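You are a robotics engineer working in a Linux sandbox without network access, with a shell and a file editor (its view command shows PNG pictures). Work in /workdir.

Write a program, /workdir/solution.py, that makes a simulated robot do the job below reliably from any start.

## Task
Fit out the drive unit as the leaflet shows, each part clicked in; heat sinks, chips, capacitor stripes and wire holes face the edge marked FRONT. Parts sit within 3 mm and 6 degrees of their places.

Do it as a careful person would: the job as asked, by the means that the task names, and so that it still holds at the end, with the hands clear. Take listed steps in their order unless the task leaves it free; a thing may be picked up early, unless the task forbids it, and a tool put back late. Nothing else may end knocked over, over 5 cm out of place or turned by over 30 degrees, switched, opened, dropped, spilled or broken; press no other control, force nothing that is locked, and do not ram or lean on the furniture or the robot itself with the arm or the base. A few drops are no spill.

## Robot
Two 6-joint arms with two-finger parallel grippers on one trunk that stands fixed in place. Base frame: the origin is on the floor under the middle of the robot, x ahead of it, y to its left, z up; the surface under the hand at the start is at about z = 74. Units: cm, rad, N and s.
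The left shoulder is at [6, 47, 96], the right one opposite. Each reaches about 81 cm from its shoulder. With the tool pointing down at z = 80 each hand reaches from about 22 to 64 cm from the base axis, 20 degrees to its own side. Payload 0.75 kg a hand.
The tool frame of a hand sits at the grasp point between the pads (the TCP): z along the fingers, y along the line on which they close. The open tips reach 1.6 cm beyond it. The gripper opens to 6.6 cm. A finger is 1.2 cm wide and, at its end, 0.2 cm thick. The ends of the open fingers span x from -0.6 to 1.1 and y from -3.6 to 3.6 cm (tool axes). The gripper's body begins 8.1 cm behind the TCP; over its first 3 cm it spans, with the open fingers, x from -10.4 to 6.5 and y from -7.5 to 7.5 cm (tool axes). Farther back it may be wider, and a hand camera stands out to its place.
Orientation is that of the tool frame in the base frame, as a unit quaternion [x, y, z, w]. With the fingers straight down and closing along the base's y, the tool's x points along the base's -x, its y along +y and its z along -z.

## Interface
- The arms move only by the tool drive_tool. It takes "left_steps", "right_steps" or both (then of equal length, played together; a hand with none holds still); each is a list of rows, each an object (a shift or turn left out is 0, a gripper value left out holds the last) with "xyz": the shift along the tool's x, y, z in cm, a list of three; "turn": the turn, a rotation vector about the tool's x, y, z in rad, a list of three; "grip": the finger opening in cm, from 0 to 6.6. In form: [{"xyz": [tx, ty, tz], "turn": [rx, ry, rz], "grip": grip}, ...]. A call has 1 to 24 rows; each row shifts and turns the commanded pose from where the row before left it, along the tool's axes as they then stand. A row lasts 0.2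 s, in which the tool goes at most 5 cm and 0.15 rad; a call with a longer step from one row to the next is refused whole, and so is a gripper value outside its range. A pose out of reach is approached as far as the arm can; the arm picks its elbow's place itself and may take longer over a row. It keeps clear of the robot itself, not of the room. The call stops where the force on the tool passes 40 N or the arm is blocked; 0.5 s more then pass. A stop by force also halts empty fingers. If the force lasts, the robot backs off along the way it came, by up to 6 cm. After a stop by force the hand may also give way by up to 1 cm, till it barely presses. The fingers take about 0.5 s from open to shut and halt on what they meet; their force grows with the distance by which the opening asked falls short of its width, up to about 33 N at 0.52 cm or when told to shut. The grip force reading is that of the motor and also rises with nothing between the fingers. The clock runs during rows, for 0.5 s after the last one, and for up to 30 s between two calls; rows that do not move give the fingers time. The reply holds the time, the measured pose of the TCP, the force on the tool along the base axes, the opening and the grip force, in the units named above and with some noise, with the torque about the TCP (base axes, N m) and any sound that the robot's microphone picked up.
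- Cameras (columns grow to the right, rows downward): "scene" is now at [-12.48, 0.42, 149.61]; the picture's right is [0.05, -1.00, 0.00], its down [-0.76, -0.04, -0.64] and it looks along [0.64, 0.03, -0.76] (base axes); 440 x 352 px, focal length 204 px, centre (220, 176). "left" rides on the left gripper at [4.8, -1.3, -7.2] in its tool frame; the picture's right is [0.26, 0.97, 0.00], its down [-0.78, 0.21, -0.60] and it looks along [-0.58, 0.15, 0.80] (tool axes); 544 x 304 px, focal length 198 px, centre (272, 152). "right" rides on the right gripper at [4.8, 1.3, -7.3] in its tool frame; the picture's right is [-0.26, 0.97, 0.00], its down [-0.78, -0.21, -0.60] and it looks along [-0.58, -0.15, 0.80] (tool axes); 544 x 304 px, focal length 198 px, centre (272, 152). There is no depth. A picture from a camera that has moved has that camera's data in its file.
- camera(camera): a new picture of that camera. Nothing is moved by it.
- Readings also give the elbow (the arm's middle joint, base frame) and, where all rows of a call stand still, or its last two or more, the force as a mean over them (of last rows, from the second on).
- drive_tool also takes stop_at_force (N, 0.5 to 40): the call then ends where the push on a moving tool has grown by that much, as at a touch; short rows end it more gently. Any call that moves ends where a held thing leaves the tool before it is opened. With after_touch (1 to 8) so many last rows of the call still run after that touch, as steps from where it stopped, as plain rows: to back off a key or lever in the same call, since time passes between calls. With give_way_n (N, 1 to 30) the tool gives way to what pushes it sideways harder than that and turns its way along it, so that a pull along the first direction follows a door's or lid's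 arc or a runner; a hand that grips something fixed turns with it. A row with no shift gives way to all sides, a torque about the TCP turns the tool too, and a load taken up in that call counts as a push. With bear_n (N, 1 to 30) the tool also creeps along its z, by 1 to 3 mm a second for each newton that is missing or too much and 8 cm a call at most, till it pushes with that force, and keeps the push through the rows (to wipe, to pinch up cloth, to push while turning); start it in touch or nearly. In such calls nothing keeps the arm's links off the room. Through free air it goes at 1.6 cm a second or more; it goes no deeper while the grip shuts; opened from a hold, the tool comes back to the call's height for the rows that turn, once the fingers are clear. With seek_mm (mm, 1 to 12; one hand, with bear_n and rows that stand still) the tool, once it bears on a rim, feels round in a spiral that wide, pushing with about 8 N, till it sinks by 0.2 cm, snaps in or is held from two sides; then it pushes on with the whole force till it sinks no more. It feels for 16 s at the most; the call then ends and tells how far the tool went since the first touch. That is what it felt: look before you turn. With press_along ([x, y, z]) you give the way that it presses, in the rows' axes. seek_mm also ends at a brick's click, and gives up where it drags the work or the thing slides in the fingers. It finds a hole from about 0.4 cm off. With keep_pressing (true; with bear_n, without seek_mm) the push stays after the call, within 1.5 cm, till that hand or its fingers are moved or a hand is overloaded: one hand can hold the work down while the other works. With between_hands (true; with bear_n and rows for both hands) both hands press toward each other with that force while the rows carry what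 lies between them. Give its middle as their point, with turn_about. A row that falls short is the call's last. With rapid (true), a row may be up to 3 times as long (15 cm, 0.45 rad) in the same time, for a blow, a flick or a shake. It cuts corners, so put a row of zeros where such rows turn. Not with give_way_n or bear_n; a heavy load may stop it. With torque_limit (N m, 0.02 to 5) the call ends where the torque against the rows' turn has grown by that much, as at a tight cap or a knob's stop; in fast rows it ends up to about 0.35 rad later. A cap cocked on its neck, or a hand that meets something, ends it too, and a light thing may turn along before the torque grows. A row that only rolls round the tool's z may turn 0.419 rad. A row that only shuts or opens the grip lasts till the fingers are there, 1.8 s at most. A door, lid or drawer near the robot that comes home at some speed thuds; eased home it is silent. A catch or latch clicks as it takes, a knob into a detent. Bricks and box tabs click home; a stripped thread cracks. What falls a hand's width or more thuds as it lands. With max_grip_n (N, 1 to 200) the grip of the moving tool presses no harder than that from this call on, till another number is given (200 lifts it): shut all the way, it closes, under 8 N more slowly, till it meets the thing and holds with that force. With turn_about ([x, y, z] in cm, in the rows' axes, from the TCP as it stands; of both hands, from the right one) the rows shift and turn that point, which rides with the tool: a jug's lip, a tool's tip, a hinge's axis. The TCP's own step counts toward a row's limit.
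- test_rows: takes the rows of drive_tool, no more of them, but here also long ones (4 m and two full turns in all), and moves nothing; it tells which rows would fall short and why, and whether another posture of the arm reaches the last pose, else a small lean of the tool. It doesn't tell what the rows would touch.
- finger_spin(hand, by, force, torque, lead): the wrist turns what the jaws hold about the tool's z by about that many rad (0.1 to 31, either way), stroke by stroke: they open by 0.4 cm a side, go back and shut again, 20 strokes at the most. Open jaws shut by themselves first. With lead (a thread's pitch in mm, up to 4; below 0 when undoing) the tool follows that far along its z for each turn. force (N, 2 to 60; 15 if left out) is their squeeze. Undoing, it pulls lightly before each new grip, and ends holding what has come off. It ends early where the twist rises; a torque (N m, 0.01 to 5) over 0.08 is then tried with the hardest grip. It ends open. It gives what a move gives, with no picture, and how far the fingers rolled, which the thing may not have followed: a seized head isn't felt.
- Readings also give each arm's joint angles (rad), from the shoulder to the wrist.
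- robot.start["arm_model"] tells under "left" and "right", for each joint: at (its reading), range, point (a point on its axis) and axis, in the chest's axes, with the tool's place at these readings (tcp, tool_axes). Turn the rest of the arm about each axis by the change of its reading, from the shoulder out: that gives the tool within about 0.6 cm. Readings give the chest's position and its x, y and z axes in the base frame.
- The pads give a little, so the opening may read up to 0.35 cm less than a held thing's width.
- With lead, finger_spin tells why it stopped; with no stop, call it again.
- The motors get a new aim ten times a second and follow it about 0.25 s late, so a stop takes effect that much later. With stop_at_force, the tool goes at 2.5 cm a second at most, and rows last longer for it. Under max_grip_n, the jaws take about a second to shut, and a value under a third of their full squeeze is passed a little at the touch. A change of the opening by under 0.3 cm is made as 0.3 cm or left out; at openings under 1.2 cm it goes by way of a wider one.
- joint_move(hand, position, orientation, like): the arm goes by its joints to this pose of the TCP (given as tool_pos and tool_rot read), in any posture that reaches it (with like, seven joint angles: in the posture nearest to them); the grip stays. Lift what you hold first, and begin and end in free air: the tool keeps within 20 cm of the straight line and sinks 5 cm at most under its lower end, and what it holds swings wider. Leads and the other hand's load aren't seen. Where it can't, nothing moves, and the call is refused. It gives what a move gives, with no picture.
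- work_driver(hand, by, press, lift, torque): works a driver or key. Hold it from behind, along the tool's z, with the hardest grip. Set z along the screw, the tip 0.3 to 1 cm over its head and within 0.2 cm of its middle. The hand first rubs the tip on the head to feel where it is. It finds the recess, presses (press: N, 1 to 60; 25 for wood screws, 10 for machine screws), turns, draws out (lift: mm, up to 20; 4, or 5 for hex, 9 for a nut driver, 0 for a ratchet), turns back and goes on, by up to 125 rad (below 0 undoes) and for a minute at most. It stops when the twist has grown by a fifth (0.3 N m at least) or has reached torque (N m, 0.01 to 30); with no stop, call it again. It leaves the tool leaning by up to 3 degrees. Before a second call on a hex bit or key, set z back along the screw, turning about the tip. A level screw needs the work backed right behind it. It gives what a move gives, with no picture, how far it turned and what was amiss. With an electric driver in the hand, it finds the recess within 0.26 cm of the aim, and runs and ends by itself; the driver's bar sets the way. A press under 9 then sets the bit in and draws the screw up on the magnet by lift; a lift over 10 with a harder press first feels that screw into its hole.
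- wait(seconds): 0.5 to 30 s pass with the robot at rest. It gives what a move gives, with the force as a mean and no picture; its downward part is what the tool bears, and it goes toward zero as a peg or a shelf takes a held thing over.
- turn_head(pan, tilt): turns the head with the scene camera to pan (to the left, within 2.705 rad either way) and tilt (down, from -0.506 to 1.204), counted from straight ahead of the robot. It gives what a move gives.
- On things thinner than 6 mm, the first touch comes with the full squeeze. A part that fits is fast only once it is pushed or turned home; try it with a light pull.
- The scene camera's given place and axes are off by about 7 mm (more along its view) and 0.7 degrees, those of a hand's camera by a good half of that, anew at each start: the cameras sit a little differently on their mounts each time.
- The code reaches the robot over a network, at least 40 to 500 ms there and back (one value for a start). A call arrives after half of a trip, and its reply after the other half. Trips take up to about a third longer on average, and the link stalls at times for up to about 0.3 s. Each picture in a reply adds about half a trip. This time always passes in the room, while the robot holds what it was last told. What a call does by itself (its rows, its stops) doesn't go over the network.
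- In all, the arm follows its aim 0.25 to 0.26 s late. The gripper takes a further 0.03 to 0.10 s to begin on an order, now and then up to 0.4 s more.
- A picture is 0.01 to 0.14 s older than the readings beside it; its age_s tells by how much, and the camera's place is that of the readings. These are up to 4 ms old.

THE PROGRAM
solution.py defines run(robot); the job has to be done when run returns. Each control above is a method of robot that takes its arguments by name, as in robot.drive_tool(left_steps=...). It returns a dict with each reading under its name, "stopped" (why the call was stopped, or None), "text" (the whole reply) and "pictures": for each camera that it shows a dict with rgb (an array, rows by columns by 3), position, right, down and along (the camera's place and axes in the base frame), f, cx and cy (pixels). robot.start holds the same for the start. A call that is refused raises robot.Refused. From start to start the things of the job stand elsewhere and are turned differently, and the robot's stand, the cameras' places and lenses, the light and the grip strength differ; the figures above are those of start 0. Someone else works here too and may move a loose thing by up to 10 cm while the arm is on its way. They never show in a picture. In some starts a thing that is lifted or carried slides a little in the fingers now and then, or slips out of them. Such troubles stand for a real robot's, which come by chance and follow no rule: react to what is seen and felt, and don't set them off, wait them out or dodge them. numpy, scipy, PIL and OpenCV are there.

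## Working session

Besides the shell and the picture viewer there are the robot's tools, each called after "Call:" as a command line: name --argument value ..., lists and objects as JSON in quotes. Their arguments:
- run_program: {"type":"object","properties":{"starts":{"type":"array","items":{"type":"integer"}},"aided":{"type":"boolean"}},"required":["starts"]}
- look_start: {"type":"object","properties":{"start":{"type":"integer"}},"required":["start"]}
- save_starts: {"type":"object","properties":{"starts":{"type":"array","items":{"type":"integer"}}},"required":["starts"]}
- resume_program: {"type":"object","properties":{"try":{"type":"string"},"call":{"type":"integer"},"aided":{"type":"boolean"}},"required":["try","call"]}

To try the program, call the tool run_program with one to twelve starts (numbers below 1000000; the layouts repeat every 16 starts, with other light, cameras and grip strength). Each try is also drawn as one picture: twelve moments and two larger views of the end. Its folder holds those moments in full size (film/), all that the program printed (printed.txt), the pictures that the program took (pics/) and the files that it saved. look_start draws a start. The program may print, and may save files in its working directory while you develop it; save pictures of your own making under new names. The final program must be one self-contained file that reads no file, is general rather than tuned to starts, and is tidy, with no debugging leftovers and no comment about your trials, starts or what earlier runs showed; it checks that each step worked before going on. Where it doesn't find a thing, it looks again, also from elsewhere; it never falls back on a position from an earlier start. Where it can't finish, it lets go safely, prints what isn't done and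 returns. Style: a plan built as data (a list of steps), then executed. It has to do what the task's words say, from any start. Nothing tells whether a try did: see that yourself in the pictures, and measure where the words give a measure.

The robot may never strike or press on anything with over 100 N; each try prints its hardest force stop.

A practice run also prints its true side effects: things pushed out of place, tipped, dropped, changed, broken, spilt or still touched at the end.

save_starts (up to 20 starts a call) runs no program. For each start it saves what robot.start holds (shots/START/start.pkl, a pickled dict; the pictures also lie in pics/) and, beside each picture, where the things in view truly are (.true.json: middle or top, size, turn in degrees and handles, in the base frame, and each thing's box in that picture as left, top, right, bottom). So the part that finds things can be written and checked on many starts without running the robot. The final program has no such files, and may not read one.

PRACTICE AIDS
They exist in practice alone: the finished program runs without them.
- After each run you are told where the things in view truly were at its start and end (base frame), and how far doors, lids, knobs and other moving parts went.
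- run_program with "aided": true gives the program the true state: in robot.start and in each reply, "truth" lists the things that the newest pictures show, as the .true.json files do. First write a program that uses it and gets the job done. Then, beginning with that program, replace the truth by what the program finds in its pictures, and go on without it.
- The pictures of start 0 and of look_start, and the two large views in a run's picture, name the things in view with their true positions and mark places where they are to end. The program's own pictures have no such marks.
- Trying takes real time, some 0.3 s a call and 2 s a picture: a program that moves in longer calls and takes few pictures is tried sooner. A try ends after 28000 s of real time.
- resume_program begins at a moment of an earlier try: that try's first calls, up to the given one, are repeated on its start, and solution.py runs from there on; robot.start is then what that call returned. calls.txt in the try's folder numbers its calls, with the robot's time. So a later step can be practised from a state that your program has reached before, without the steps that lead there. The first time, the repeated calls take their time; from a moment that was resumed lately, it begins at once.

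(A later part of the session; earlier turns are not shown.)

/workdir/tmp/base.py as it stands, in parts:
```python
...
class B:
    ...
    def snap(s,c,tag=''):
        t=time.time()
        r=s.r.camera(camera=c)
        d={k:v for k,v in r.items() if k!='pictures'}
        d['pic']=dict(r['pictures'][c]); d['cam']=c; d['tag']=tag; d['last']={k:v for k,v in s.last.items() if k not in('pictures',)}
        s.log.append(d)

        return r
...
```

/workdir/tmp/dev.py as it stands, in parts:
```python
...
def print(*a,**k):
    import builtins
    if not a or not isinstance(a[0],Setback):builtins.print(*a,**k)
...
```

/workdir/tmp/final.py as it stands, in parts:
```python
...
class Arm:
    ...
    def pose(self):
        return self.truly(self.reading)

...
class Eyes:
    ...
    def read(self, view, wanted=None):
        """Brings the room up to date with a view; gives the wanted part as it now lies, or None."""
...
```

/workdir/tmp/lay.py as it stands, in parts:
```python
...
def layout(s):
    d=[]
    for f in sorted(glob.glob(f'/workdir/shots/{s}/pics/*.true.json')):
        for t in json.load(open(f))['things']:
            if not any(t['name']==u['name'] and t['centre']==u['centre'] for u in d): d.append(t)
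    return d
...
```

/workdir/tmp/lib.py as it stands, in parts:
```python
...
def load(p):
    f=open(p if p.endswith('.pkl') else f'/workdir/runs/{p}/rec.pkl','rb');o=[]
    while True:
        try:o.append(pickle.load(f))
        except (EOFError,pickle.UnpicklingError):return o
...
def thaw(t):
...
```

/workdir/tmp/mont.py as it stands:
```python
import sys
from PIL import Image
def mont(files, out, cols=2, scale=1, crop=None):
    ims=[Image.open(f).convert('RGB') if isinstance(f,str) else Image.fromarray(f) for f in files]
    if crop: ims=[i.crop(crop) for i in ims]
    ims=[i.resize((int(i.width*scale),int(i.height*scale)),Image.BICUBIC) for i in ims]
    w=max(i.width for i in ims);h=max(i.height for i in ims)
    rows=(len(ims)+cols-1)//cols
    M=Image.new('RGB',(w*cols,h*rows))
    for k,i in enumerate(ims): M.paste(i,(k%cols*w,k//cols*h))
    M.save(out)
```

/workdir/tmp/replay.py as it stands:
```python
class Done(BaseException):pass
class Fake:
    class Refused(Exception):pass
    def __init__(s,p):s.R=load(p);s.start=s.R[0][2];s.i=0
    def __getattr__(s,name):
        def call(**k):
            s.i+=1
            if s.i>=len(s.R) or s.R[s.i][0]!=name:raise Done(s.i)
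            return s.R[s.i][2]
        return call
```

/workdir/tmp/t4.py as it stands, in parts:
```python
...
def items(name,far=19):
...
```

Call:
run_program --starts '[124,125,126,127,128,129,130,131,132,133,134,135]' --aided false

```text
start 124: the program ran to its end; ended at 2070 s after 1092 calls; force stops 0; side effects: none; picture: runs/030_start124/film.png
truly, at the start (base frame, cm): drive unit middle [44.0, -5.0, 76.0], turned -90.0 degrees; power card middle [52.5, 32.0, 77.0], turned -90.0 degrees; power card middle [52.5, 25.0, 77.0], turned -90.0 degrees; power card middle [52.5, 18.0, 77.0], turned -90.0 degrees; control card middle [47.0, 22.0, 77.0], turned -90.0 degrees; relay middle [46.8, 39.0, 75.4], turned -159.0 degrees; relay middle [30.9, 26.2, 75.8], turned 123.0 degrees; relay middle [57.8, -1.2, 75.8], turned 21.0 degrees; capacitor middle [34.8, -25.4, 76.0], turned 11.0 degrees; capacitor middle [43.6, -35.6, 76.0], turned -5.0 degrees; choke middle [63.3, -28.1, 75.2], turned 24.0 degrees; choke middle [56.6, -35.6, 75.2], turned -25.0 degrees; blue fuse middle [64.9, 41.4, 74.4], turned -19.0 degrees; red fuse middle [60.1, 33.0, 74.4], turned 24.0 degrees; yellow fuse middle [29.8, 8.4, 74.4], turned 159.0 degrees; three-way terminal block middle [62.7, -36.4, 75.3], turned 101.0 degrees
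truly, at the end (base frame, cm): drive unit middle [43.7, -5.3, 76.0], turned -91.0 degrees; power card middle [50.1, -8.7, 79.3], turned -92.0 degrees; power card middle [50.3, -2.0, 79.2], turned -91.0 degrees; power card middle [50.4, 4.6, 79.2], turned -91.0 degrees; control card middle [50.3, -15.5, 79.3], turned -92.0 degrees; relay middle [45.9, 0.9, 78.4], turned 87.0 degrees; relay middle [46.0, 5.7, 78.5], turned -92.0 degrees; relay middle [45.7, -3.9, 78.4], turned 87.0 degrees; capacitor middle [45.6, -15.6, 78.7], turned -91.0 degrees; capacitor middle [45.8, -9.8, 78.7], turned -91.0 degrees; choke middle [40.8, -15.5, 77.9], turned 0.0 degrees; choke middle [41.0, -9.7, 77.9], turned -1.0 degrees; blue fuse middle [41.3, 5.8, 78.3], turned 89.0 degrees; red fuse middle [41.2, 1.0, 78.3], turned -91.0 degrees; yellow fuse middle [41.0, -3.8, 78.3], turned 87.0 degrees; three-way terminal block middle [36.6, 5.7, 78.0], turned -92.0 degrees
the power card may have slid
the left arm fell short
no power card is in sight
the power card does not come up
the control card did not click in
the control card did not click in
the relay may have slid
the relay may have slid
All parts are clicked in.

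start 125: the program ran to its end; ended at 1073 s after 762 calls; force stops 0; side effects: none; picture: runs/030_start125/film.png
truly, at the start (base frame, cm): drive unit middle [50.9, -1.0, 76.0], turned -88.0 degrees; power card middle [57.5, 37.0, 77.0], turned -90.0 degrees; power card middle [57.5, 30.0, 77.0], turned -90.0 degrees; power card middle [57.5, 23.0, 77.0], turned -90.0 degrees; control card middle [52.0, 27.0, 77.0], turned -90.0 degrees; relay middle [64.5, 39.3, 75.8], turned -55.0 degrees; relay middle [45.0, 15.4, 75.4], turned 149.0 degrees; relay middle [35.9, 12.4, 75.8], turned -170.0 degrees; capacitor middle [51.7, -19.5, 76.0], turned 113.0 degrees; capacitor middle [56.3, -29.2, 76.0], turned -40.0 degrees; choke middle [38.6, -19.2, 75.2], turned 109.0 degrees; choke middle [47.2, -26.3, 75.2], turned -67.0 degrees; blue fuse middle [32.2, 44.3, 74.4], turned 154.0 degrees; red fuse middle [34.9, 30.0, 74.4], turned -175.0 degrees; yellow fuse middle [30.5, 22.9, 74.4], turned 41.0 degrees; three-way terminal block middle [63.3, -37.6, 75.3], turned -97.0 degrees
truly, at the end (base frame, cm): drive unit middle [50.9, -1.0, 76.0], turned -88.0 degrees; power card middle [57.3, 2.6, 79.2], turned -87.0 degrees; power card middle [57.5, -4.0, 79.2], turned -88.0 degrees; power card middle [57.0, 9.2, 79.3], turned -87.0 degrees; control card middle [58.2, -10.8, 79.2], turned -88.0 degrees; relay middle [52.6, 5.3, 78.4], turned -88.0 degrees; relay middle [52.9, 0.5, 78.4], turned -87.0 degrees; relay middle [52.4, 10.1, 78.4], turned 92.0 degrees; capacitor middle [53.5, -11.2, 78.7], turned -87.0 degrees; capacitor middle [53.3, -5.4, 78.7], turned -87.0 degrees; choke middle [48.5, -5.6, 77.9], turned -178.0 degrees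; choke middle [48.7, -11.4, 77.9], turned -178.0 degrees; blue fuse middle [47.8, 9.9, 78.3], turned 91.0 degrees; red fuse middle [47.9, 5.1, 78.3], turned 91.0 degrees; yellow fuse middle [48.1, 0.3, 78.3], turned 91.0 degrees; three-way terminal block middle [43.1, 9.5, 78.0], turned -88.0 degrees
All parts are clicked in.

start 126: the program ran to its end; ended at 2743 s after 1767 calls; force stops 0; side effects: none; picture: runs/030_start126/film.png
truly, at the start (base frame, cm): drive unit middle [49.7, -3.5, 76.0], turned -85.0 degrees; power card middle [57.5, 32.0, 77.0], turned -90.0 degrees; power card middle [57.5, 25.0, 77.0], turned -90.0 degrees; power card middle [57.5, 18.0, 77.0], turned -90.0 degrees; control card middle [52.0, 22.0, 77.0], turned -90.0 degrees; relay middle [34.2, 40.0, 75.8], turned 95.0 degrees; relay middle [68.1, 25.2, 75.8], turned -105.0 degrees; relay middle [36.3, 21.6, 75.8], turned -141.0 degrees; capacitor middle [46.0, -23.9, 76.0], turned 159.0 degrees; capacitor middle [58.8, -28.9, 76.0], turned -45.0 degrees; choke middle [65.3, -16.0, 75.2], turned 138.0 degrees; choke middle [42.0, -36.3, 75.2], turned -21.0 degrees; blue fuse middle [42.9, 42.6, 74.4], turned -117.0 degrees; red fuse middle [66.0, 31.8, 74.4], turned -6.0 degrees; yellow fuse middle [49.1, 34.7, 75.7], turned 4.0 degrees; three-way terminal block middle [53.9, -39.2, 75.3], turned 24.0 degrees
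truly, at the end (base frame, cm): drive unit middle [49.7, -3.5, 76.0], turned -85.0 degrees; power card middle [55.8, 0.5, 79.2], turned -84.0 degrees; power card middle [56.5, -6.1, 79.3], turned -85.0 degrees; power card middle [55.2, 7.1, 79.3], turned -84.0 degrees; control card middle [57.4, -12.9, 79.3], turned -85.0 degrees; relay middle [50.6, 7.6, 78.4], turned -85.0 degrees; relay middle [51.1, 2.8, 78.4], turned -85.0 degrees; relay middle [51.5, -1.9, 78.4], turned -84.0 degrees; capacitor middle [52.8, -13.6, 78.7], turned -84.0 degrees; capacitor middle [52.3, -7.8, 78.7], turned -85.0 degrees; choke middle [68.7, -6.5, 75.2], turned 71.0 degrees; choke middle [47.5, -8.2, 77.9], turned -175.0 degrees; blue fuse middle [42.9, 42.6, 74.4], turned -117.0 degrees; yellow fuse middle [49.1, 34.7, 75.7], turned 4.0 degrees; three-way terminal block middle [53.9, -39.2, 75.3], turned 24.0 degrees; five-way terminal block middle [33.8, 3.9, 75.3], turned -40.0 degrees
the fingers missed the choke
the choke is not where it was
no hand gets at the choke
no hand gets at the choke
no hand gets at the choke
no hand gets at the choke
no hand gets at the choke
no hand gets at the choke
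no hand gets at the choke
no hand gets at the choke
no hand gets at the choke
no hand gets at the choke
no hand gets at the choke
no hand gets at the choke
no hand gets at the choke
no hand gets at the choke
Not clicked in: choke, blue fuse, red fuse, yellow fuse, 3-way terminal block, 5-way terminal block, 2-way terminal block, 4-way terminal block

start 127: the program ran to its end; ended at 1137 s after 775 calls; force stops 0; side effects: none; picture: runs/030_start127/film.png
truly, at the start (base frame, cm): drive unit middle [39.0, -5.0, 76.0], turned -90.0 degrees; power card middle [47.5, 32.0, 77.0], turned -90.0 degrees; power card middle [47.5, 25.0, 77.0], turned -90.0 degrees; power card middle [47.5, 18.0, 77.0], turned -90.0 degrees; control card middle [42.0, 22.0, 77.0], turned -90.0 degrees; relay middle [53.9, 11.1, 75.8], turned -36.0 degrees; relay middle [45.4, 45.5, 75.8], turned -34.0 degrees; relay middle [27.5, 12.3, 75.8], turned -136.0 degrees; capacitor middle [53.8, -21.7, 76.0], turned 103.0 degrees; capacitor middle [29.7, -34.7, 76.0], turned -83.0 degrees; choke middle [41.2, -49.5, 75.2], turned -139.0 degrees; choke middle [55.9, -30.9, 75.2], turned -18.0 degrees; blue fuse middle [55.0, 6.0, 74.4], turned 94.0 degrees; red fuse middle [47.2, 38.2, 74.7], turned 71.0 degrees; yellow fuse middle [25.7, 0.6, 74.4], turned -142.0 degrees; five-way terminal block middle [56.1, -13.8, 75.3], turned -62.0 degrees
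truly, at the end (base frame, cm): drive unit middle [39.0, -5.0, 76.0], turned -90.0 degrees; power card middle [45.6, -1.6, 79.3], turned -90.0 degrees; power card middle [45.5, -8.2, 79.2], turned -89.0 degrees; power card middle [45.6, 5.0, 79.3], turned -90.0 degrees; control card middle [45.9, -15.1, 79.3], turned -91.0 degrees; relay middle [41.0, -3.6, 78.5], turned -89.0 degrees; relay middle [41.0, 6.0, 78.5], turned 90.0 degrees; capacitor middle [41.2, -9.5, 78.7], turned -90.0 degrees; capacitor middle [41.2, -15.3, 78.7], turned -90.0 degrees; choke middle [36.4, -9.5, 77.9], turned 90.0 degrees; choke middle [36.4, -15.3, 77.9], turned -90.0 degrees; blue fuse middle [36.3, 6.0, 78.3], turned 89.0 degrees; red fuse middle [36.3, 1.2, 78.3], turned -90.0 degrees; yellow fuse middle [36.3, -3.6, 78.3], turned -89.0 degrees; three-way terminal block middle [31.6, 5.8, 78.0], turned -90.0 degrees; five-way terminal block middle [31.6, -1.0, 78.0], turned -90.0 degrees
the control card may have slid
the capacitor did not click in
the capacitor did not click in
All parts are clicked in.

start 128: the program ran to its end; ended at 1484 s after 876 calls; force stops 0; side effects: none; picture: runs/030_start128/film.png
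truly, at the start (base frame, cm): drive unit middle [45.5, -5.2, 76.0], turned 83.0 degrees; power card middle [47.5, 32.0, 77.0], turned -90.0 degrees; power card middle [47.5, 25.0, 77.0], turned -90.0 degrees; power card middle [47.5, 18.0, 77.0], turned -90.0 degrees; control card middle [42.0, 22.0, 77.0], turned -90.0 degrees; relay middle [60.1, 22.6, 75.8], turned -44.0 degrees; relay middle [46.0, 44.2, 75.8], turned 81.0 degrees; capacitor middle [43.1, -25.4, 76.0], turned 152.0 degrees; capacitor middle [31.8, -43.5, 76.0], turned 93.0 degrees; choke middle [39.8, -44.5, 75.2], turned 73.0 degrees; choke middle [47.1, -43.6, 75.2], turned 61.0 degrees; blue fuse middle [24.3, 34.8, 74.4], turned -80.0 degrees; red fuse middle [38.7, 35.4, 75.7], turned 0.0 degrees; three-way terminal block middle [30.9, -14.5, 75.3], turned -171.0 degrees; five-way terminal block middle [61.1, -36.0, 75.3], turned 155.0 degrees; two-way terminal block middle [25.2, -25.3, 75.3], turned 149.0 degrees
truly, at the end (base frame, cm): drive unit middle [45.5, -5.2, 76.0], turned 83.0 degrees; power card middle [38.7, -7.9, 79.2], turned 84.0 degrees; power card middle [38.0, -14.4, 79.3], turned 84.0 degrees; power card middle [39.5, -1.3, 79.2], turned 84.0 degrees; control card middle [39.9, 5.5, 79.3], turned 84.0 degrees; relay middle [42.8, -11.2, 78.4], turned -96.0 degrees; relay middle [42.3, -15.9, 78.4], turned 83.0 degrees; capacitor middle [43.9, -0.5, 78.7], turned 84.0 degrees; capacitor middle [44.5, 5.2, 78.7], turned 83.0 degrees; choke middle [49.3, 4.7, 77.9], turned -7.0 degrees; blue fuse middle [47.0, -16.5, 78.3], turned 83.0 degrees; red fuse middle [47.5, -11.7, 78.3], turned 83.0 degrees; five-way terminal block middle [52.4, -10.1, 78.0], turned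 84.0 degrees; two-way terminal block middle [53.2, -3.6, 78.0], turned 84.0 degrees; four-way terminal block middle [53.9, 2.9, 78.0], turned 83.0 degrees
the choke may have slid
the blue fuse may have slid
the red fuse may have slid
All parts are clicked in.

start 129: the program ran to its end; ended at 1128 s after 689 calls; force stops 0; side effects: none; picture: runs/030_start129/film.png
truly, at the start (base frame, cm): drive unit middle [43.0, -2.7, 76.0], turned 3.0 degrees; power card middle [47.5, 32.0, 77.0], turned -90.0 degrees; power card middle [47.5, 25.0, 77.0], turned -90.0 degrees; power card middle [47.5, 18.0, 77.0], turned -90.0 degrees; control card middle [42.0, 22.0, 77.0], turned -90.0 degrees; relay middle [57.1, 20.9, 75.8], turned 76.0 degrees; relay middle [24.1, -2.4, 75.8], turned -76.0 degrees; relay middle [60.3, 16.2, 75.8], turned -83.0 degrees; capacitor middle [54.9, -20.5, 76.0], turned -159.0 degrees; capacitor middle [54.9, -30.4, 76.0], turned 100.0 degrees; choke middle [27.9, -17.0, 75.2], turned 44.0 degrees; choke middle [27.6, -33.1, 75.2], turned 169.0 degrees; blue fuse middle [53.2, 15.5, 74.4], turned 99.0 degrees; red fuse middle [24.0, 42.8, 74.4], turned -87.0 degrees; yellow fuse middle [40.5, 12.5, 74.5], turned 2.0 degrees; three-way terminal block middle [32.8, -32.1, 75.3], turned -137.0 degrees
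truly, at the end (base frame, cm): drive unit middle [43.0, -2.7, 76.0], turned 3.0 degrees; power card middle [32.6, 3.3, 79.3], turned 3.0 degrees; power card middle [45.8, 3.9, 79.2], turned 3.0 degrees; power card middle [39.3, 3.6, 79.3], turned 3.0 degrees; relay middle [31.9, -1.3, 78.4], turned 3.0 degrees; relay middle [36.7, -1.0, 78.5], turned 3.0 degrees; relay middle [41.4, -0.8, 78.4], turned -177.0 degrees; capacitor middle [53.1, 0.0, 78.7], turned 2.0 degrees; capacitor middle [47.3, -0.3, 78.7], turned 3.0 degrees; choke middle [53.4, -4.8, 77.9], turned -87.0 degrees; choke middle [47.6, -5.1, 77.9], turned 2.0 degrees; blue fuse middle [32.1, -6.0, 78.3], turned 3.0 degrees; red fuse middle [36.9, -5.7, 78.3], turned 3.0 degrees; yellow fuse middle [41.7, -5.5, 78.3], turned 3.0 degrees; three-way terminal block middle [32.5, -10.6, 78.0], turned 3.0 degrees; five-way terminal block middle [39.3, -10.3, 78.0], turned 3.0 degrees
All parts are clicked in.

start 130: the program ran to its end; ended at 1352 s after 816 calls; force stops 0; side effects: none; picture: runs/030_start130/film.png
truly, at the start (base frame, cm): drive unit middle [49.0, -5.0, 76.0], turned -90.0 degrees; power card middle [57.5, 32.0, 77.0], turned -90.0 degrees; power card middle [57.5, 25.0, 77.0], turned -90.0 degrees; power card middle [57.5, 18.0, 77.0], turned -90.0 degrees; control card middle [52.0, 22.0, 77.0], turned -90.0 degrees; relay middle [71.4, 17.4, 75.8], turned 91.0 degrees; relay middle [76.5, 28.6, 75.8], turned -70.0 degrees; relay middle [35.8, 14.5, 74.9], turned -175.0 degrees; capacitor middle [59.3, -22.5, 76.0], turned -161.0 degrees; capacitor middle [49.0, -23.9, 76.0], turned -56.0 degrees; choke middle [48.0, -38.2, 75.2], turned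 -149.0 degrees; choke middle [58.4, -36.5, 75.2], turned -146.0 degrees; blue fuse middle [31.8, 30.7, 74.4], turned 59.0 degrees; red fuse middle [29.7, 3.4, 74.4], turned 102.0 degrees; yellow fuse middle [48.3, 43.0, 74.4], turned -34.0 degrees; three-way terminal block middle [64.0, -19.4, 75.3], turned -162.0 degrees
truly, at the end (base frame, cm): drive unit middle [49.0, -5.0, 76.0], turned -90.0 degrees; power card middle [55.6, -1.6, 79.3], turned -89.0 degrees; power card middle [55.5, -8.2, 79.2], turned -91.0 degrees; power card middle [55.5, 5.0, 79.2], turned -89.0 degrees; control card middle [55.9, -15.1, 79.2], turned -91.0 degrees; relay middle [51.0, 1.2, 78.5], turned 89.0 degrees; relay middle [51.0, -3.6, 78.5], turned -90.0 degrees; relay middle [51.0, 6.0, 78.4], turned -89.0 degrees; capacitor middle [51.2, -15.3, 78.7], turned -90.0 degrees; capacitor middle [51.2, -9.5, 78.7], turned -90.0 degrees; choke middle [46.4, -9.5, 77.9], turned 90.0 degrees; choke middle [46.4, -15.3, 77.9], turned 90.0 degrees; blue fuse middle [46.3, 6.0, 78.3], turned 89.0 degrees; red fuse middle [46.3, 1.2, 78.3], turned 89.0 degrees; yellow fuse middle [46.3, -3.6, 78.3], turned 89.0 degrees; three-way terminal block middle [41.6, 5.9, 78.0], turned -90.0 degrees
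the fingers missed the red fuse
the red fuse is not where it was
the red fuse did not click in
the red fuse did not click in
the red fuse did not click in
All parts are clicked in.

start 131: the program ran to its end; ended at 1116 s after 779 calls; force stops 0; side effects: none; picture: runs/030_start131/film.png
truly, at the start (base frame, cm): drive unit middle [48.0, 2.0, 76.0], turned -4.0 degrees; power card middle [57.5, 32.0, 77.0], turned -90.0 degrees; power card middle [57.5, 25.0, 77.0], turned -90.0 degrees; power card middle [57.5, 18.0, 77.0], turned -90.0 degrees; control card middle [52.0, 22.0, 77.0], turned -90.0 degrees; relay middle [67.4, 38.7, 75.8], turned -154.0 degrees; relay middle [55.6, 38.8, 74.9], turned 141.0 degrees; relay middle [48.8, -12.2, 75.8], turned 28.0 degrees; capacitor middle [48.5, -21.7, 76.0], turned -79.0 degrees; capacitor middle [64.8, -28.2, 76.0], turned -121.0 degrees; choke middle [38.2, -33.0, 75.2], turned -49.0 degrees; choke middle [48.5, -35.3, 75.2], turned 28.0 degrees; blue fuse middle [32.0, 21.7, 74.4], turned 124.0 degrees; yellow fuse middle [74.9, 31.4, 74.4], turned -31.0 degrees; three-way terminal block middle [54.0, -18.1, 75.3], turned 42.0 degrees; five-way terminal block middle [62.3, -17.1, 75.3], turned -119.0 degrees
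truly, at the end (base frame, cm): drive unit middle [48.0, 2.0, 76.0], turned -4.0 degrees; power card middle [38.5, 9.1, 79.3], turned -4.0 degrees; power card middle [45.0, 8.7, 79.3], turned -3.0 degrees; power card middle [51.6, 8.3, 79.2], turned -4.0 degrees; control card middle [58.5, 8.2, 79.2], turned -4.0 degrees; relay middle [41.9, 4.3, 78.5], turned 177.0 degrees; relay middle [46.7, 4.0, 78.5], turned -3.0 degrees; relay middle [37.2, 4.6, 78.4], turned 177.0 degrees; capacitor middle [52.6, 3.9, 78.7], turned -3.0 degrees; capacitor middle [58.4, 3.5, 78.7], turned -6.0 degrees; choke middle [52.3, -0.9, 77.9], turned 87.0 degrees; choke middle [58.1, -1.3, 77.9], turned 176.0 degrees; red fuse middle [41.6, -0.4, 78.3], turned -4.0 degrees; yellow fuse middle [46.4, -0.6, 78.3], turned 176.0 degrees; five-way terminal block middle [43.6, -5.2, 78.0], turned -4.0 degrees; two-way terminal block middle [50.0, -5.6, 78.0], turned -3.0 degrees
stopped in row 8 (left hand): the held thing left the tool; the commanded pose is now the measured one
All parts are clicked in.

start 132: the program ran to its end; ended at 1139 s after 790 calls; force stops 0; side effects: none; picture: runs/030_start132/film.png
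truly, at the start (base frame, cm): drive unit middle [47.6, -7.6, 76.0], turned -87.0 degrees; power card middle [57.5, 32.0, 77.0], turned -90.0 degrees; power card middle [57.5, 25.0, 77.0], turned -90.0 degrees; power card middle [57.5, 18.0, 77.0], turned -90.0 degrees; control card middle [52.0, 22.0, 77.0], turned -90.0 degrees; relay middle [33.4, 18.2, 75.8], turned 2.0 degrees; relay middle [45.9, 44.1, 75.8], turned 42.0 degrees; relay middle [65.0, 22.3, 75.8], turned -167.0 degrees; capacitor middle [51.9, -30.8, 76.0], turned 36.0 degrees; capacitor middle [57.2, -27.1, 76.0], turned -85.0 degrees; choke middle [62.2, -12.8, 75.2], turned -85.0 degrees; choke middle [61.9, -44.2, 75.2], turned 144.0 degrees; blue fuse middle [32.2, -1.6, 74.4], turned 109.0 degrees; red fuse middle [54.7, 11.7, 74.7], turned 65.0 degrees; three-way terminal block middle [71.6, -27.9, 75.3], turned -156.0 degrees; five-way terminal block middle [40.6, -34.4, 75.3], turned -46.0 degrees
truly, at the end (base frame, cm): drive unit middle [47.6, -7.6, 76.0], turned -87.0 degrees; power card middle [54.0, -3.9, 79.3], turned -87.0 degrees; power card middle [53.7, 2.7, 79.3], turned -87.0 degrees; power card middle [54.3, -10.5, 79.2], turned -88.0 degrees; control card middle [54.9, -17.4, 79.3], turned -88.0 degrees; relay middle [49.3, -1.4, 78.4], turned -89.0 degrees; relay middle [49.6, -6.1, 78.5], turned -87.0 degrees; capacitor middle [50.0, -12.0, 78.7], turned -87.0 degrees; capacitor middle [50.3, -17.8, 78.7], turned -88.0 degrees; choke middle [45.5, -18.0, 77.9], turned -177.0 degrees; choke middle [45.2, -12.2, 77.9], turned 3.0 degrees; blue fuse middle [44.4, 3.2, 78.3], turned -88.0 degrees; red fuse middle [44.6, -1.6, 78.3], turned 92.0 degrees; yellow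 fuse middle [44.9, -6.4, 78.3], turned -87.0 degrees; three-way terminal block middle [39.7, 2.8, 78.0], turned -88.0 degrees; five-way terminal block middle [40.0, -4.0, 78.0], turned -87.0 degrees
the relay may have slid
All parts are clicked in.

start 133: the program ran to its end; ended at 1227 s after 837 calls; force stops 0; side effects: none; picture: runs/030_start133/film.png
truly, at the start (base frame, cm): drive unit middle [45.3, -4.8, 76.0], turned -90.0 degrees; power card middle [52.5, 32.0, 77.0], turned -90.0 degrees; power card middle [52.5, 25.0, 77.0], turned -90.0 degrees; power card middle [52.5, 18.0, 77.0], turned -90.0 degrees; control card middle [47.0, 22.0, 77.0], turned -90.0 degrees; relay middle [60.1, 12.5, 75.8], turned 99.0 degrees; relay middle [60.9, -8.3, 75.8], turned 100.0 degrees; relay middle [37.8, 11.4, 75.4], turned 1.0 degrees; capacitor middle [49.3, -25.3, 76.0], turned -153.0 degrees; capacitor middle [44.7, -44.5, 76.0], turned -95.0 degrees; choke middle [27.2, -6.1, 75.2], turned -158.0 degrees; choke middle [41.7, -27.4, 75.2], turned 94.0 degrees; blue fuse middle [58.8, 22.5, 74.4], turned -7.0 degrees; yellow fuse middle [66.4, 26.5, 74.4], turned -20.0 degrees; three-way terminal block middle [53.3, -32.9, 75.3], turned 142.0 degrees; five-way terminal block middle [45.2, -35.8, 75.3], turned 95.0 degrees
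truly, at the end (base frame, cm): drive unit middle [45.3, -4.8, 76.0], turned -90.0 degrees; power card middle [51.8, -1.4, 79.3], turned -90.0 degrees; power card middle [51.8, 5.2, 79.3], turned -90.0 degrees; power card middle [51.7, -8.1, 79.3], turned -91.0 degrees; control card middle [52.0, -14.9, 79.2], turned -91.0 degrees; relay middle [47.3, -3.4, 78.4], turned -91.0 degrees; capacitor middle [47.4, -15.1, 78.7], turned -90.0 degrees; capacitor middle [47.5, -9.3, 78.7], turned -90.0 degrees; choke middle [42.7, -9.3, 77.9], turned 179.0 degrees; choke middle [42.6, -15.1, 77.9], turned 0.0 degrees; blue fuse middle [42.6, 6.2, 78.3], turned 91.0 degrees; yellow fuse middle [42.6, -3.4, 78.3], turned 90.0 degrees; three-way terminal block middle [37.9, 6.1, 78.0], turned -90.0 degrees; five-way terminal block middle [37.9, -0.7, 78.0], turned -90.0 degrees; four-way terminal block middle [37.8, -13.7, 78.0], turned -91.0 degrees
All parts are clicked in.

start 134: the program ran to its end; ended at 1581 s after 976 calls; force stops 0; side effects: none; picture: runs/030_start134/film.png
truly, at the start (base frame, cm): drive unit middle [50.8, -2.8, 76.0], turned -165.0 degrees; power card middle [57.5, 32.0, 77.0], turned -90.0 degrees; power card middle [57.5, 25.0, 77.0], turned -90.0 degrees; power card middle [57.5, 18.0, 77.0], turned -90.0 degrees; control card middle [52.0, 22.0, 77.0], turned -90.0 degrees; relay middle [36.3, 33.9, 75.8], turned -149.0 degrees; relay middle [62.0, 33.9, 75.8], turned -131.0 degrees; relay middle [51.3, 38.9, 74.9], turned -107.0 degrees; capacitor middle [56.2, -30.4, 76.0], turned -76.0 degrees; capacitor middle [48.0, -38.3, 76.0], turned -96.0 degrees; choke middle [38.1, -21.2, 75.2], turned 52.0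 degrees; choke middle [71.7, -31.2, 75.2], turned -82.0 degrees; blue fuse middle [29.0, 19.6, 74.4], turned -156.0 degrees; red fuse middle [71.4, 25.2, 74.4], turned 84.0 degrees; yellow fuse middle [66.3, 16.1, 74.4], turned -75.0 degrees; three-way terminal block middle [40.0, -27.6, 75.3], turned -131.0 degrees
truly, at the end (base frame, cm): drive unit middle [48.2, -1.4, 76.0], turned -166.0 degrees; power card middle [59.4, -5.3, 79.2], turned -166.0 degrees; power card middle [53.0, -6.9, 79.2], turned -166.0 degrees; power card middle [46.6, -8.4, 79.2], turned -166.0 degrees; control card middle [40.0, -10.4, 79.3], turned -166.0 degrees; relay middle [59.3, -0.7, 78.4], turned -166.0 degrees; relay middle [54.7, -1.9, 78.4], turned -166.0 degrees; relay middle [50.0, -3.0, 78.4], turned 14.0 degrees; capacitor middle [44.3, -4.6, 78.7], turned -166.0 degrees; capacitor middle [38.7, -6.0, 78.7], turned -166.0 degrees; choke middle [43.2, 0.1, 77.9], turned -76.0 degrees; choke middle [37.6, -1.3, 77.9], turned 15.0 degrees; yellow fuse middle [48.9, 1.6, 78.3], turned 14.0 degrees; five-way terminal block middle [50.3, 6.8, 78.0], turned -166.0 degrees; two-way terminal block middle [44.0, 5.2, 78.0], turned -167.0 degrees; four-way terminal block middle [37.7, 3.7, 78.0], turned -166.0 degrees
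the power card did not click in
the fingers missed the power card
the power card is not where it was
the red fuse may have slid
All parts are clicked in.

start 135: the program ran to its end; ended at 1026 s after 683 calls; force stops 0; side effects: none; picture: runs/030_start135/film.png
truly, at the start (base frame, cm): drive unit middle [29.7, -4.5, 76.0], turned -89.0 degrees; power card middle [42.5, 32.0, 77.0], turned -90.0 degrees; power card middle [42.5, 25.0, 77.0], turned -90.0 degrees; power card middle [42.5, 18.0, 77.0], turned -90.0 degrees; control card middle [37.0, 22.0, 77.0], turned -90.0 degrees; relay middle [57.8, 29.5, 75.8], turned 146.0 degrees; relay middle [51.9, 13.2, 75.8], turned -78.0 degrees; relay middle [34.2, 39.0, 74.9], turned 112.0 degrees; capacitor middle [37.3, -22.8, 76.0], turned 173.0 degrees; capacitor middle [40.2, -34.0, 76.0], turned 142.0 degrees; choke middle [46.1, -30.4, 75.2], turned 112.0 degrees; choke middle [46.5, -4.6, 75.2], turned 63.0 degrees; blue fuse middle [36.4, 45.4, 74.4], turned 102.0 degrees; red fuse middle [50.0, 25.3, 74.4], turned -114.0 degrees; yellow fuse middle [28.2, 12.9, 74.8], turned -83.0 degrees; three-way terminal block middle [43.0, -23.5, 75.3], turned 179.0 degrees
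truly, at the end (base frame, cm): drive unit middle [29.7, -4.5, 76.0], turned -89.0 degrees; power card middle [36.1, 5.6, 79.2], turned -89.0 degrees; power card middle [36.2, -0.9, 79.3], turned -88.0 degrees; power card middle [36.3, -7.6, 79.3], turned -88.0 degrees; control card middle [36.8, -14.4, 79.3], turned -89.0 degrees; relay middle [31.5, 6.6, 78.4], turned 91.0 degrees; relay middle [31.6, 1.8, 78.4], turned 92.0 degrees; relay middle [31.7, -3.0, 78.4], turned -89.0 degrees; capacitor middle [32.1, -14.7, 78.7], turned -89.0 degrees; capacitor middle [32.0, -8.9, 78.7], turned -89.0 degrees; choke middle [27.3, -14.8, 77.9], turned 91.0 degrees; choke middle [27.2, -9.0, 77.9], turned 91.0 degrees; blue fuse middle [26.8, 6.5, 78.3], turned 91.0 degrees; red fuse middle [26.9, 1.7, 78.3], turned 91.0 degrees; yellow fuse middle [27.0, -3.1, 78.3], turned -89.0 degrees; three-way terminal block middle [22.1, 6.2, 78.0], turned -89.0 degrees
the fingers missed the choke
the choke is not where it was
the red fuse may have slid
All parts are clicked in.
```

View /workdir/runs/030_start126/film.png

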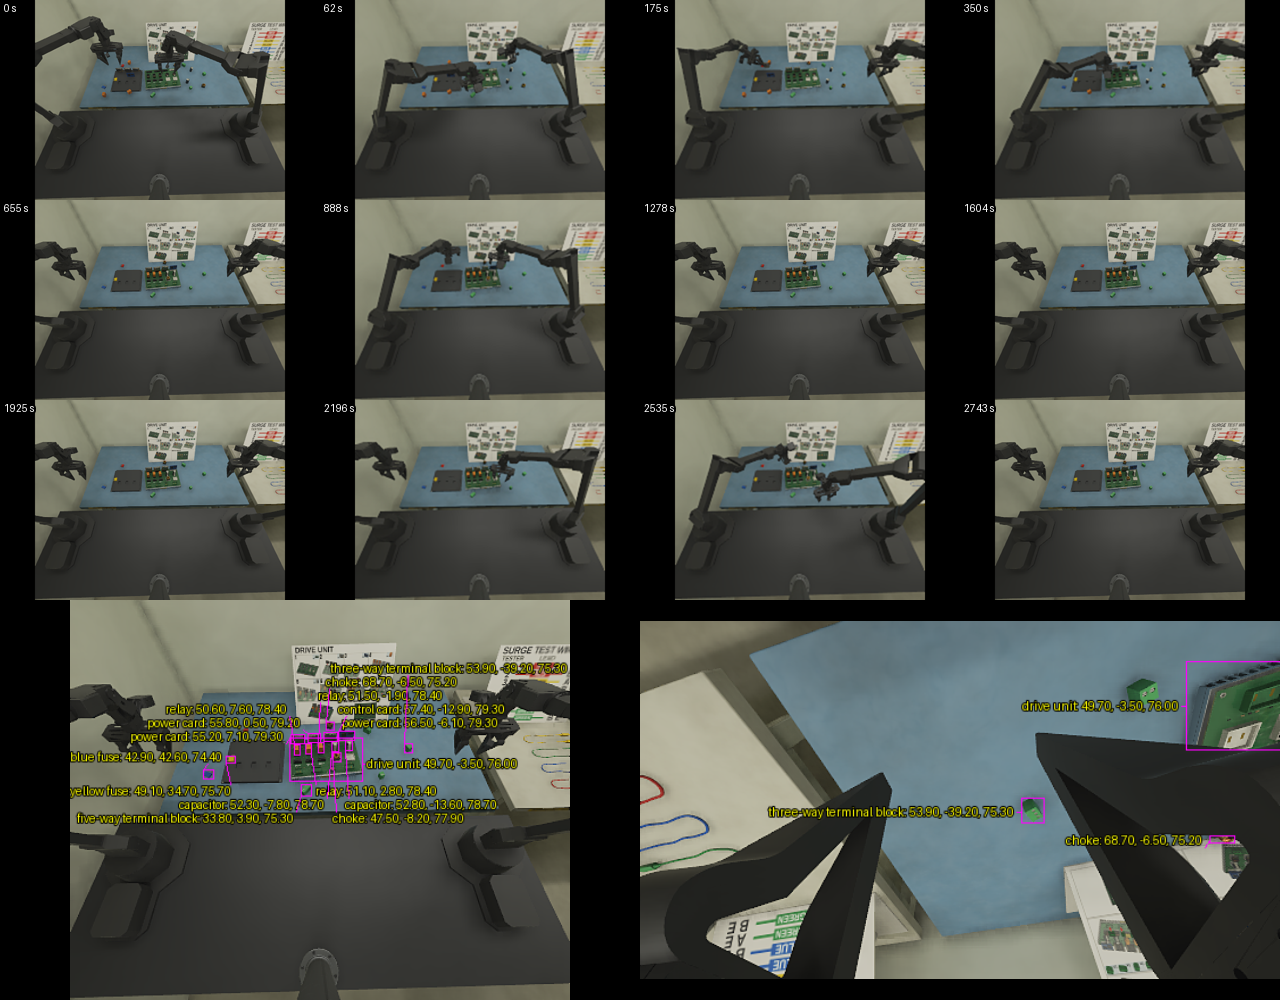

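```bash
cd /workdir; ls runs/030_start126 runs/030_start126/film; ls runs/030_start126/pics | wc -l; head -c 600 runs/030_start126/calls.txt; cat tmp/x_resume.py tmp/x_84.py; cat tmp/k8.py; sed -n 50,112p src/d_arm.py
```

```text
runs/030_start126:
calls.txt
film
film.png
pics
printed.txt
solution.py

runs/030_start126/film:
00_0s.png
01_62s.png
02_175s.png
03_350s.png
04_655s.png
05_888s.png
06_1278s.png
07_1604s.png
08_1925s.png
09_2196s.png
10_2535s.png
11_2743s.png
1406
1 2.2 s drive_tool
2 5.4 s drive_tool
3 5.4 s camera
4 5.8 s camera
5 9.2 s drive_tool
6 9.3 s camera
7 12.1 s drive_tool
8 12.2 s camera
9 16.8 s drive_tool
10 16.9 s camera
11 22.2 s drive_tool
12 22.3 s camera
13 22.9 s camera
14 26.1 s drive_tool
15 26.2 s camera
16 29.0 s drive_tool
17 29.1 s camera
18 33.7 s drive_tool
19 33.7 s camera
20 38.5 s drive_tool
21 38.6 s camera
22 40.5 s drive_tool
23 40.5 s camera
24 42.5 s drive_tool
25 42.6 s camera
26 44.8 s drive_tool
27 44.8 s camera
28 47.1 s drive_tool
29 47.1 s camera
30 49.9 s drive_tool
31 50.0 s camera
32 52.9 s drive_tool
33 52.9def load(p):
    f=open(p,'rb');o=[]
    while True:
        try:o.append(pickle.load(f))
        except (EOFError,pickle.UnpicklingError):return o
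def thaw(t):
    if t[0]=='Part':
        d={k:thaw(v) for k,v in t[1].items()};p=Part(d['name'],d['pose'],d['info']);p.__dict__.update(d)
        for r in t[2]:
            q=p
            if r:q=Part(*r[:3]);q.score=r[3]
            p.rivals.append(q)
        return p
    if t[0] in('Box','Step'):return globals()[t[0]](*t[1])
    if t[0] in('list','tuple'):return (list if t[0]=='list' else tuple)(thaw(x) for x in t[1])
    return t[1]
def revive(robot,run,call):
    F=Fitter(robot);S=dict(load(f'/workdir/runs/{run}/snap.pkl'))
    for o,d in zip((F.eyes,F.body,F.room,*F.body.arms),S[call-1]):o.__dict__.update({k:thaw(v) for k,v in d.items()})
    F.body.note(robot.start);F.eyes.hints=[]
    r=F.body.play(F.body.arms[0],[dict(xyz=[0,0,-0.25])]*4+[dict(xyz=[0,0,0.25])]*4,stop_at_force=0.5);LOG(r['stopped'])
    F.clicked=list(F.room.filled)
    return F
def run(robot):
    robot=record(robot);f=revive(robot,'027_start84',572)
    for p in f.room.parts:p.hopeless=False
    f.eyes.lost=[]
    for _ in range(1):
        step = next((step for step in PLAN if step not in f.room.filled), None);LOG('STEP',step)
        f.persist(partial(f.advance,step))
    LOG('END')
exec(open('/workdir/tmp/lib.py').read())
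quiet(True)
run,n,name=sys.argv[1],int(sys.argv[2]),sys.argv[3]
F=restore(run,n);step=[s for s in PLAN if s.part==name and s not in F.room.filled][0];pl=Planner(F.body,step)
t=time.time();p=pl.best_pick([p for p in F.room.parts if p.name==name]);print(time.time()-t,p.arm.joints_for(p.part.turned(p.skew)@p.grip.poses))
        self.mount = pose_of((4.82, -1.28 * self.side, -7.25), rot_of(vector_of(axes)))
        self.part = self.hold = self.pinch = None

    def note(self, reply):
        turn = Rotation.from_quat(reply[f'{self.name}_tool_rot'])
        self.reading = pose_of(reply[f'{self.name}_tool_pos'], turn.as_matrix())
        self.gap, self.push = reply[f'{self.name}_finger_gap'], reply[f'{self.name}_contact_force'][2]

    def links(self, joints):
        """Elbow, wrist and tool pose for joint angles."""
        waist, upper, bend, roll, pitch, spin = np.moveaxis(joints, -1, 0)
        base = turns(2, waist)
        fore = base @ turns(1, upper + bend)
        rot = fore @ turns(2, roll) @ turns(1, pitch) @ turns(2, spin)
        elbow = self.shoulder + UPPER_ARM * (base @ turns(1, upper))[..., 2]
        wrist = elbow + FOREARM * fore[..., 2]
        return elbow, wrist, poses_of(wrist + HAND * rot[..., 2], rot)

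    def angles(self, poses):
        """Joint angles of a faultless arm for tool poses; out of reach, the elbow is straight."""
        wrist = poses[..., :3, 3] - HAND * poses[..., :3, 2] - self.shoulder
        span = norm(wrist, axis=-1)
        waist = np.arctan2(wrist[..., 1], wrist[..., 0])
        bend = np.arccos(np.clip((span ** 2 - UPPER_ARM ** 2 - FOREARM ** 2) / (2 * UPPER_ARM * FOREARM), -1, 1))
        upper = np.arccos(wrist[..., 2] / span) - np.arctan2(FOREARM * np.sin(bend), UPPER_ARM + FOREARM * np.cos(bend))
        rest = np.swapaxes(turns(2, waist) @ turns(1, upper + bend), -1, -2) @ poses[..., :3, :3]
        return np.stack([waist, upper, bend, np.arctan2(rest[..., 1, 2], rest[..., 0, 2]),
                         np.arccos(rest[..., 2, 2].clip(-1, 1)), np.arctan2(rest[..., 2, 1], -rest[..., 2, 0])], -1)

    def joints_for(self, poses):
        """True joint angles for true tool poses."""
        return self.angles(pose_of(-self.errors[6:9]) @ poses @ inverse(stepped(np.eye(4), self.errors[9:])))

    def counted(self, joints):
        """The pose that the motors count at true joint angles."""
        return self.links(joints - self.errors[:6])[2]

    def truly(self, reading, errors=None):
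        errors = self.errors if errors is None else errors
        return stepped(shifted(self.links(self.angles(reading) + errors[:6])[2], errors[6:9]), errors[9:])

    @property
    def pose(self):
        return self.truly(self.reading)

    @property
    def joints(self):
        return self.angles(self.reading) + self.errors[:6]

    @property
    def lead(self):
        """How far the joints are commanded ahead of their readings, beyond their play."""
        return self.angles(self.aim) - self.angles(self.reading) - self.strain

    def slopes(self, point):
        """How a point of the hand moves with each joint."""
        places = self.links(self.joints + 1e-4 * np.eye(7, 6, -1))[2][:, :3] @ np.r_[point, 1]
        return (places[1:] - places[0]).T / 1e-4

    def change_for(self, point, shift):
        """Joint changes that shift a point of the hand a little and spare the joints with much friction."""
        slopes = self.slopes(point)[:len(shift)]
        shares = slopes * (1, len(shift) - 2, 0, 0.3, 1, 0)
```

```bash
cd /workdir && cat tmp/lay.py; cat tmp/t8.py | head -30; python3 - <<'EOF'
import pickle
s=pickle.load(open('/workdir/shots/0/start.pkl','rb'))
m=s['arm_model']['right'];print([(j['range']) for j in m['joints']] if 'joints' in m else m)
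EOF
python3 - <<'EOF'
exec(open('/workdir/tmp/lib.py').read())
print(layout(14))
for r in sorted(glob.glob('/workdir/runs/029_*')):
    S=load(r+'/snap.pkl');d={k:thaw(v) for k,v in S[-1][1][2].items()};print(r[-3:],[b.pose[:3,3].round(1) for b in d['leaflet']],d['tray'] is not None and d['tray'][:2,3].round(1))
EOF
```

```text
import json,glob
def layout(s):
    d=[]
    for f in sorted(glob.glob(f'/workdir/shots/{s}/pics/*.true.json')):
        for t in json.load(open(f))['things']:
            if not any(t['name']==u['name'] and t['centre']==u['centre'] for u in d): d.append(t)
    return d
if __name__=='__main__':
  for s in range(16):
    d=layout(s)
    sh=lambda n:n.replace(' terminal block','').replace('capacitor','cap').replace('drive unit','B').replace('power card','pc').replace('control card','cc').replace(' fuse','F')
    print(s,len(d),'; '.join(f"{sh(t['name'])} {t['centre'][0]:.0f},{t['centre'][1]:.0f} {t['yaw']:.0f}"+(f" T{t['tilt']} z{t['foot_top_z'][1]-74:.1f}" if t['tilt']>3 else '') for t in sorted(d,key=lambda t:t['name']) if t['name']!='power card'))
exec(open('/workdir/tmp/lib.py').read())
VERB=len(sys.argv)>2
def LOG(*a):
    global LAST
    if a[0]==' plan':LAST=a[2]
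    if VERB:print(*[round(float(x),2) if isinstance(x,(float,np.floating)) else x for x in a])
def SAVE(*a):pass
def overlay(*a):pass
class Rb:pass
for s in map(int,sys.argv[1].split(',')):
    b,t,V=survey(s);R=Room();rb=Rb();rb.start=pickle.load(open(f'shots/{s%16}/start.pkl','rb'));B=Body(rb,R);E=Eyes(B);E.put_board(b);R.tray=shifted(t,(.3,0,0));R.leaflet=Scan(V[0],R).leaflet()
    t0=time.process_time()
    if os.path.exists(f'tmp/room{s}.pkl'):R.parts=[Part(*x) for x in pickle.load(open(f'tmp/room{s}.pkl','rb'))]
    else:
        for v in V[1:]:E.read(v)
        pickle.dump([(p.name,p.pose,p.info) for p in R.parts],open(f'tmp/room{s}.pkl','wb'))
    print(s,len(R.parts),dict(E.missing()),'read %.1f'%(time.process_time()-t0));t0=time.process_time();out=[]
    for step in PLAN:
        try:
            if VERB:print(step)
            P=Planner(B,step);c=[p for p in R.parts if p.name==step.part]
            if not c:raise Setback('none')
            part,arm,g,sk=P.best_pick(c);R.parts.remove(part);lean=lambda T:'%.0f'%(np.arccos(-(T@g.poses)[2,2])/DEG);o=step.part[:5]+'(%.1f) '%LAST+arm.name[0].upper()+lean(part.pose)+(' SKEW%.0f'%(sk/DEG) if sk else '')
            for k in range(5):
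                m=Planner(B,step).best_move(arm,g)
                if m is None:o+=' STUCK';break
                if m[0]=='seat':o+='>'+lean(m[1]);break
                if m[0]=='rest':
                    o+=' rest'+lean(m[1]);part,arm,g,sk=Planner(B,step).best_pick([Part(step.part,m[1],None)]);o+=' '+arm.name[0].upper()+lean(m[1])
                else:arm=B.other(arm);g=m[2];o+=' pass';LOG('  taken',gname(g))
{'at': [0.7025, 0.11118, 0.0, 1.57551, 0.00192, 1.46451, 0.70145], 'range': [[-3.05433, 3.05433], [-1.81514, 1.22173], [0.0, 0.0], [0.03491, 3.10669], [-3.05433, 3.05433], [-1.8326, 2.19911], [-3.05433, 3.05433]], 'point': [[6.0, -47.0, -4.8], [6.0, -47.0, 0.0], [6.0, -47.0, 0.0], [13.06, -41.03, 29.15], [28.22, -28.19, 26.84], [35.8, -21.77, 25.69], [35.71, -21.82, 15.21]], 'axis': [[0.0, 0.0, 1.0], [-0.6462, 0.7632, 0.0], [0.0, 0.0, 0.0], [-0.6462, 0.7632, 0.0], [0.7581, 0.6418, -0.1156], [-0.646, 0.7634, 0.002], [-0.0086, -0.0047, -1.0]], 'slides': [False, False, False, False, False, False, False], 'tcp': [35.63, -21.86, 5.71], 'tool_axes': [[-1.0, -0.0001, 0.0078], [-0.0001, 1.0, -0.0047], [-0.0078, -0.0047, -1.0]]}
[{'name': 'drive unit', 'centre': [49.7, -3.5, 76.0], 'size': [28.0, 19.4, 3.9], 'yaw': -85.0, 'tilt': 0, 'foot_top_z': [74.0, 77.9], 'box': [30, 23, 207, 143]}, {'name': 'power card', 'centre': [57.5, 32.0, 77.0], 'size': [5.4, 1.2, 5.2], 'yaw': -90.0, 'tilt': 2, 'foot_top_z': [74.4, 79.6], 'box': [279, 156, 302, 172]}, {'name': 'power card', 'centre': [57.5, 25.0, 77.0], 'size': [5.4, 1.2, 5.2], 'yaw': -90.0, 'tilt': 2, 'foot_top_z': [74.4, 79.6], 'box': [249, 150, 273, 166]}, {'name': 'power card', 'centre': [57.5, 18.0, 77.0], 'size': [5.4, 1.2, 5.2], 'yaw': -90.0, 'tilt': 2, 'foot_top_z': [74.4, 79.6], 'box': [218, 144, 245, 160]}, {'name': 'control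 card', 'centre': [52.0, 22.0, 77.0], 'size': [6.2, 0.5, 5.2], 'yaw': -90.0, 'tilt': 1, 'foot_top_z': [74.4, 79.6], 'box': [238, 127, 268, 143]}, {'name': 'relay', 'centre': [34.2, 40.0, 75.8], 'size': [1.8, 2.8, 3.6], 'yaw': 94.0, 'tilt': 0, 'foot_top_z': [74.0, 77.6], 'box': [360, 58, 382, 79]}, {'name': 'relay', 'centre': [68.1, 25.2, 75.8], 'size': [1.8, 2.8, 3.6], 'yaw': -105.0, 'tilt': 0, 'foot_top_z': [74.0, 77.6], 'box': [249, 177, 260, 193]}, {'name': 'relay', 'centre': [36.3, 21.6, 75.8], 'size': [1.8, 2.8, 3.6], 'yaw': -141.0, 'tilt': 0, 'foot_top_z': [74.0, 77.6], 'box': [259, 44, 278, 64]}, {'name': 'capacitor', 'centre': [46.0, -23.9, 76.0], 'size': [2.5, 2.5, 4.0], 'yaw': 159.0, 'tilt': 0, 'foot_top_z': [74.0, 78.0], 'box': [0, 36, 26, 54]}, {'name': 'capacitor', 'centre': [58.8, -28.9, 76.0], 'size': [2.5, 2.5, 4.0], 'yaw': -45.0, 'tilt': 0, 'foot_top_z': [74.0, 78.0], 'box': [0, 96, 27, 114]}, {'name': 'choke', 'centre': [65.3, -16.0, 75.2], 'size': [2.8, 2.8, 2.4], 'yaw': 138.0, 'tilt': 0, 'foot_top_z': [74.0, 76.4]}, {'name': 'choke', 'centre': [41.9, -36.3, 75.2], 'size': [2.8, 2.8, 2.4], 'yaw': -21.0, 'tilt': 0, 'foot_top_z': [74.0, 76.4]}, {'name': 'blue fuse', 'centre': [42.9, 42.6, 74.4], 'size': [2.9, 0.9, 3.3], 'yaw': -117.0, 'tilt': 90, 'foot_top_z': [74.0, 74.9], 'box': [348, 102, 369, 120]}, {'name': 'red fuse', 'centre': [66.1, 31.8, 74.4], 'size': [2.9, 0.9, 3.3], 'yaw': -6.0, 'tilt': 90, 'foot_top_z': [74.0, 74.9], 'box': [273, 174, 288, 185]}, {'name': 'yellow fuse', 'centre': [49.1, 34.7, 75.7], 'size': [2.9, 0.9, 3.3], 'yaw': 4.0, 'tilt': 90, 'foot_top_z': [75.3, 76.2], 'box': [304, 124, 322, 138]}, {'name': 'three-way terminal block', 'centre': [53.9, -39.2, 75.3], 'size': [2.5, 1.8, 2.6], 'yaw': 24.0, 'tilt': 0, 'foot_top_z': [74.0, 76.6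]}]
112 [array([77.2, -6.4, 83.1])] [39.8 24.4]
113 [array([76.8, -7.4, 83.1])] [39.5 25.5]
114 [array([ 84.9, -15.8,  83.1])] [49.3 26.1]
115 [array([85. , -0.7, 83.1])] [49.5 24.1]
116 [array([84.3, -3.4, 83.1])] [49.1 24.5]
117 [array([81.9, -3.7, 83.1])] [43.9 25.7]
118 [array([90. , -3.8, 83.1])] [49.8 24.7]
119 [array([73. ,  0.3, 83.1])] [33.4 25.3]
120 [array([80.9,  4.7, 83.1])] [44.1 24.8]
121 [array([83.2, -6.8, 83.1])] [44.1 30.2]
122 [array([87.1, -6.2, 83.1])] [49.2 24.5]
123 [array([81.2, 10.9, 83.1])] [43.6 30.2]
```

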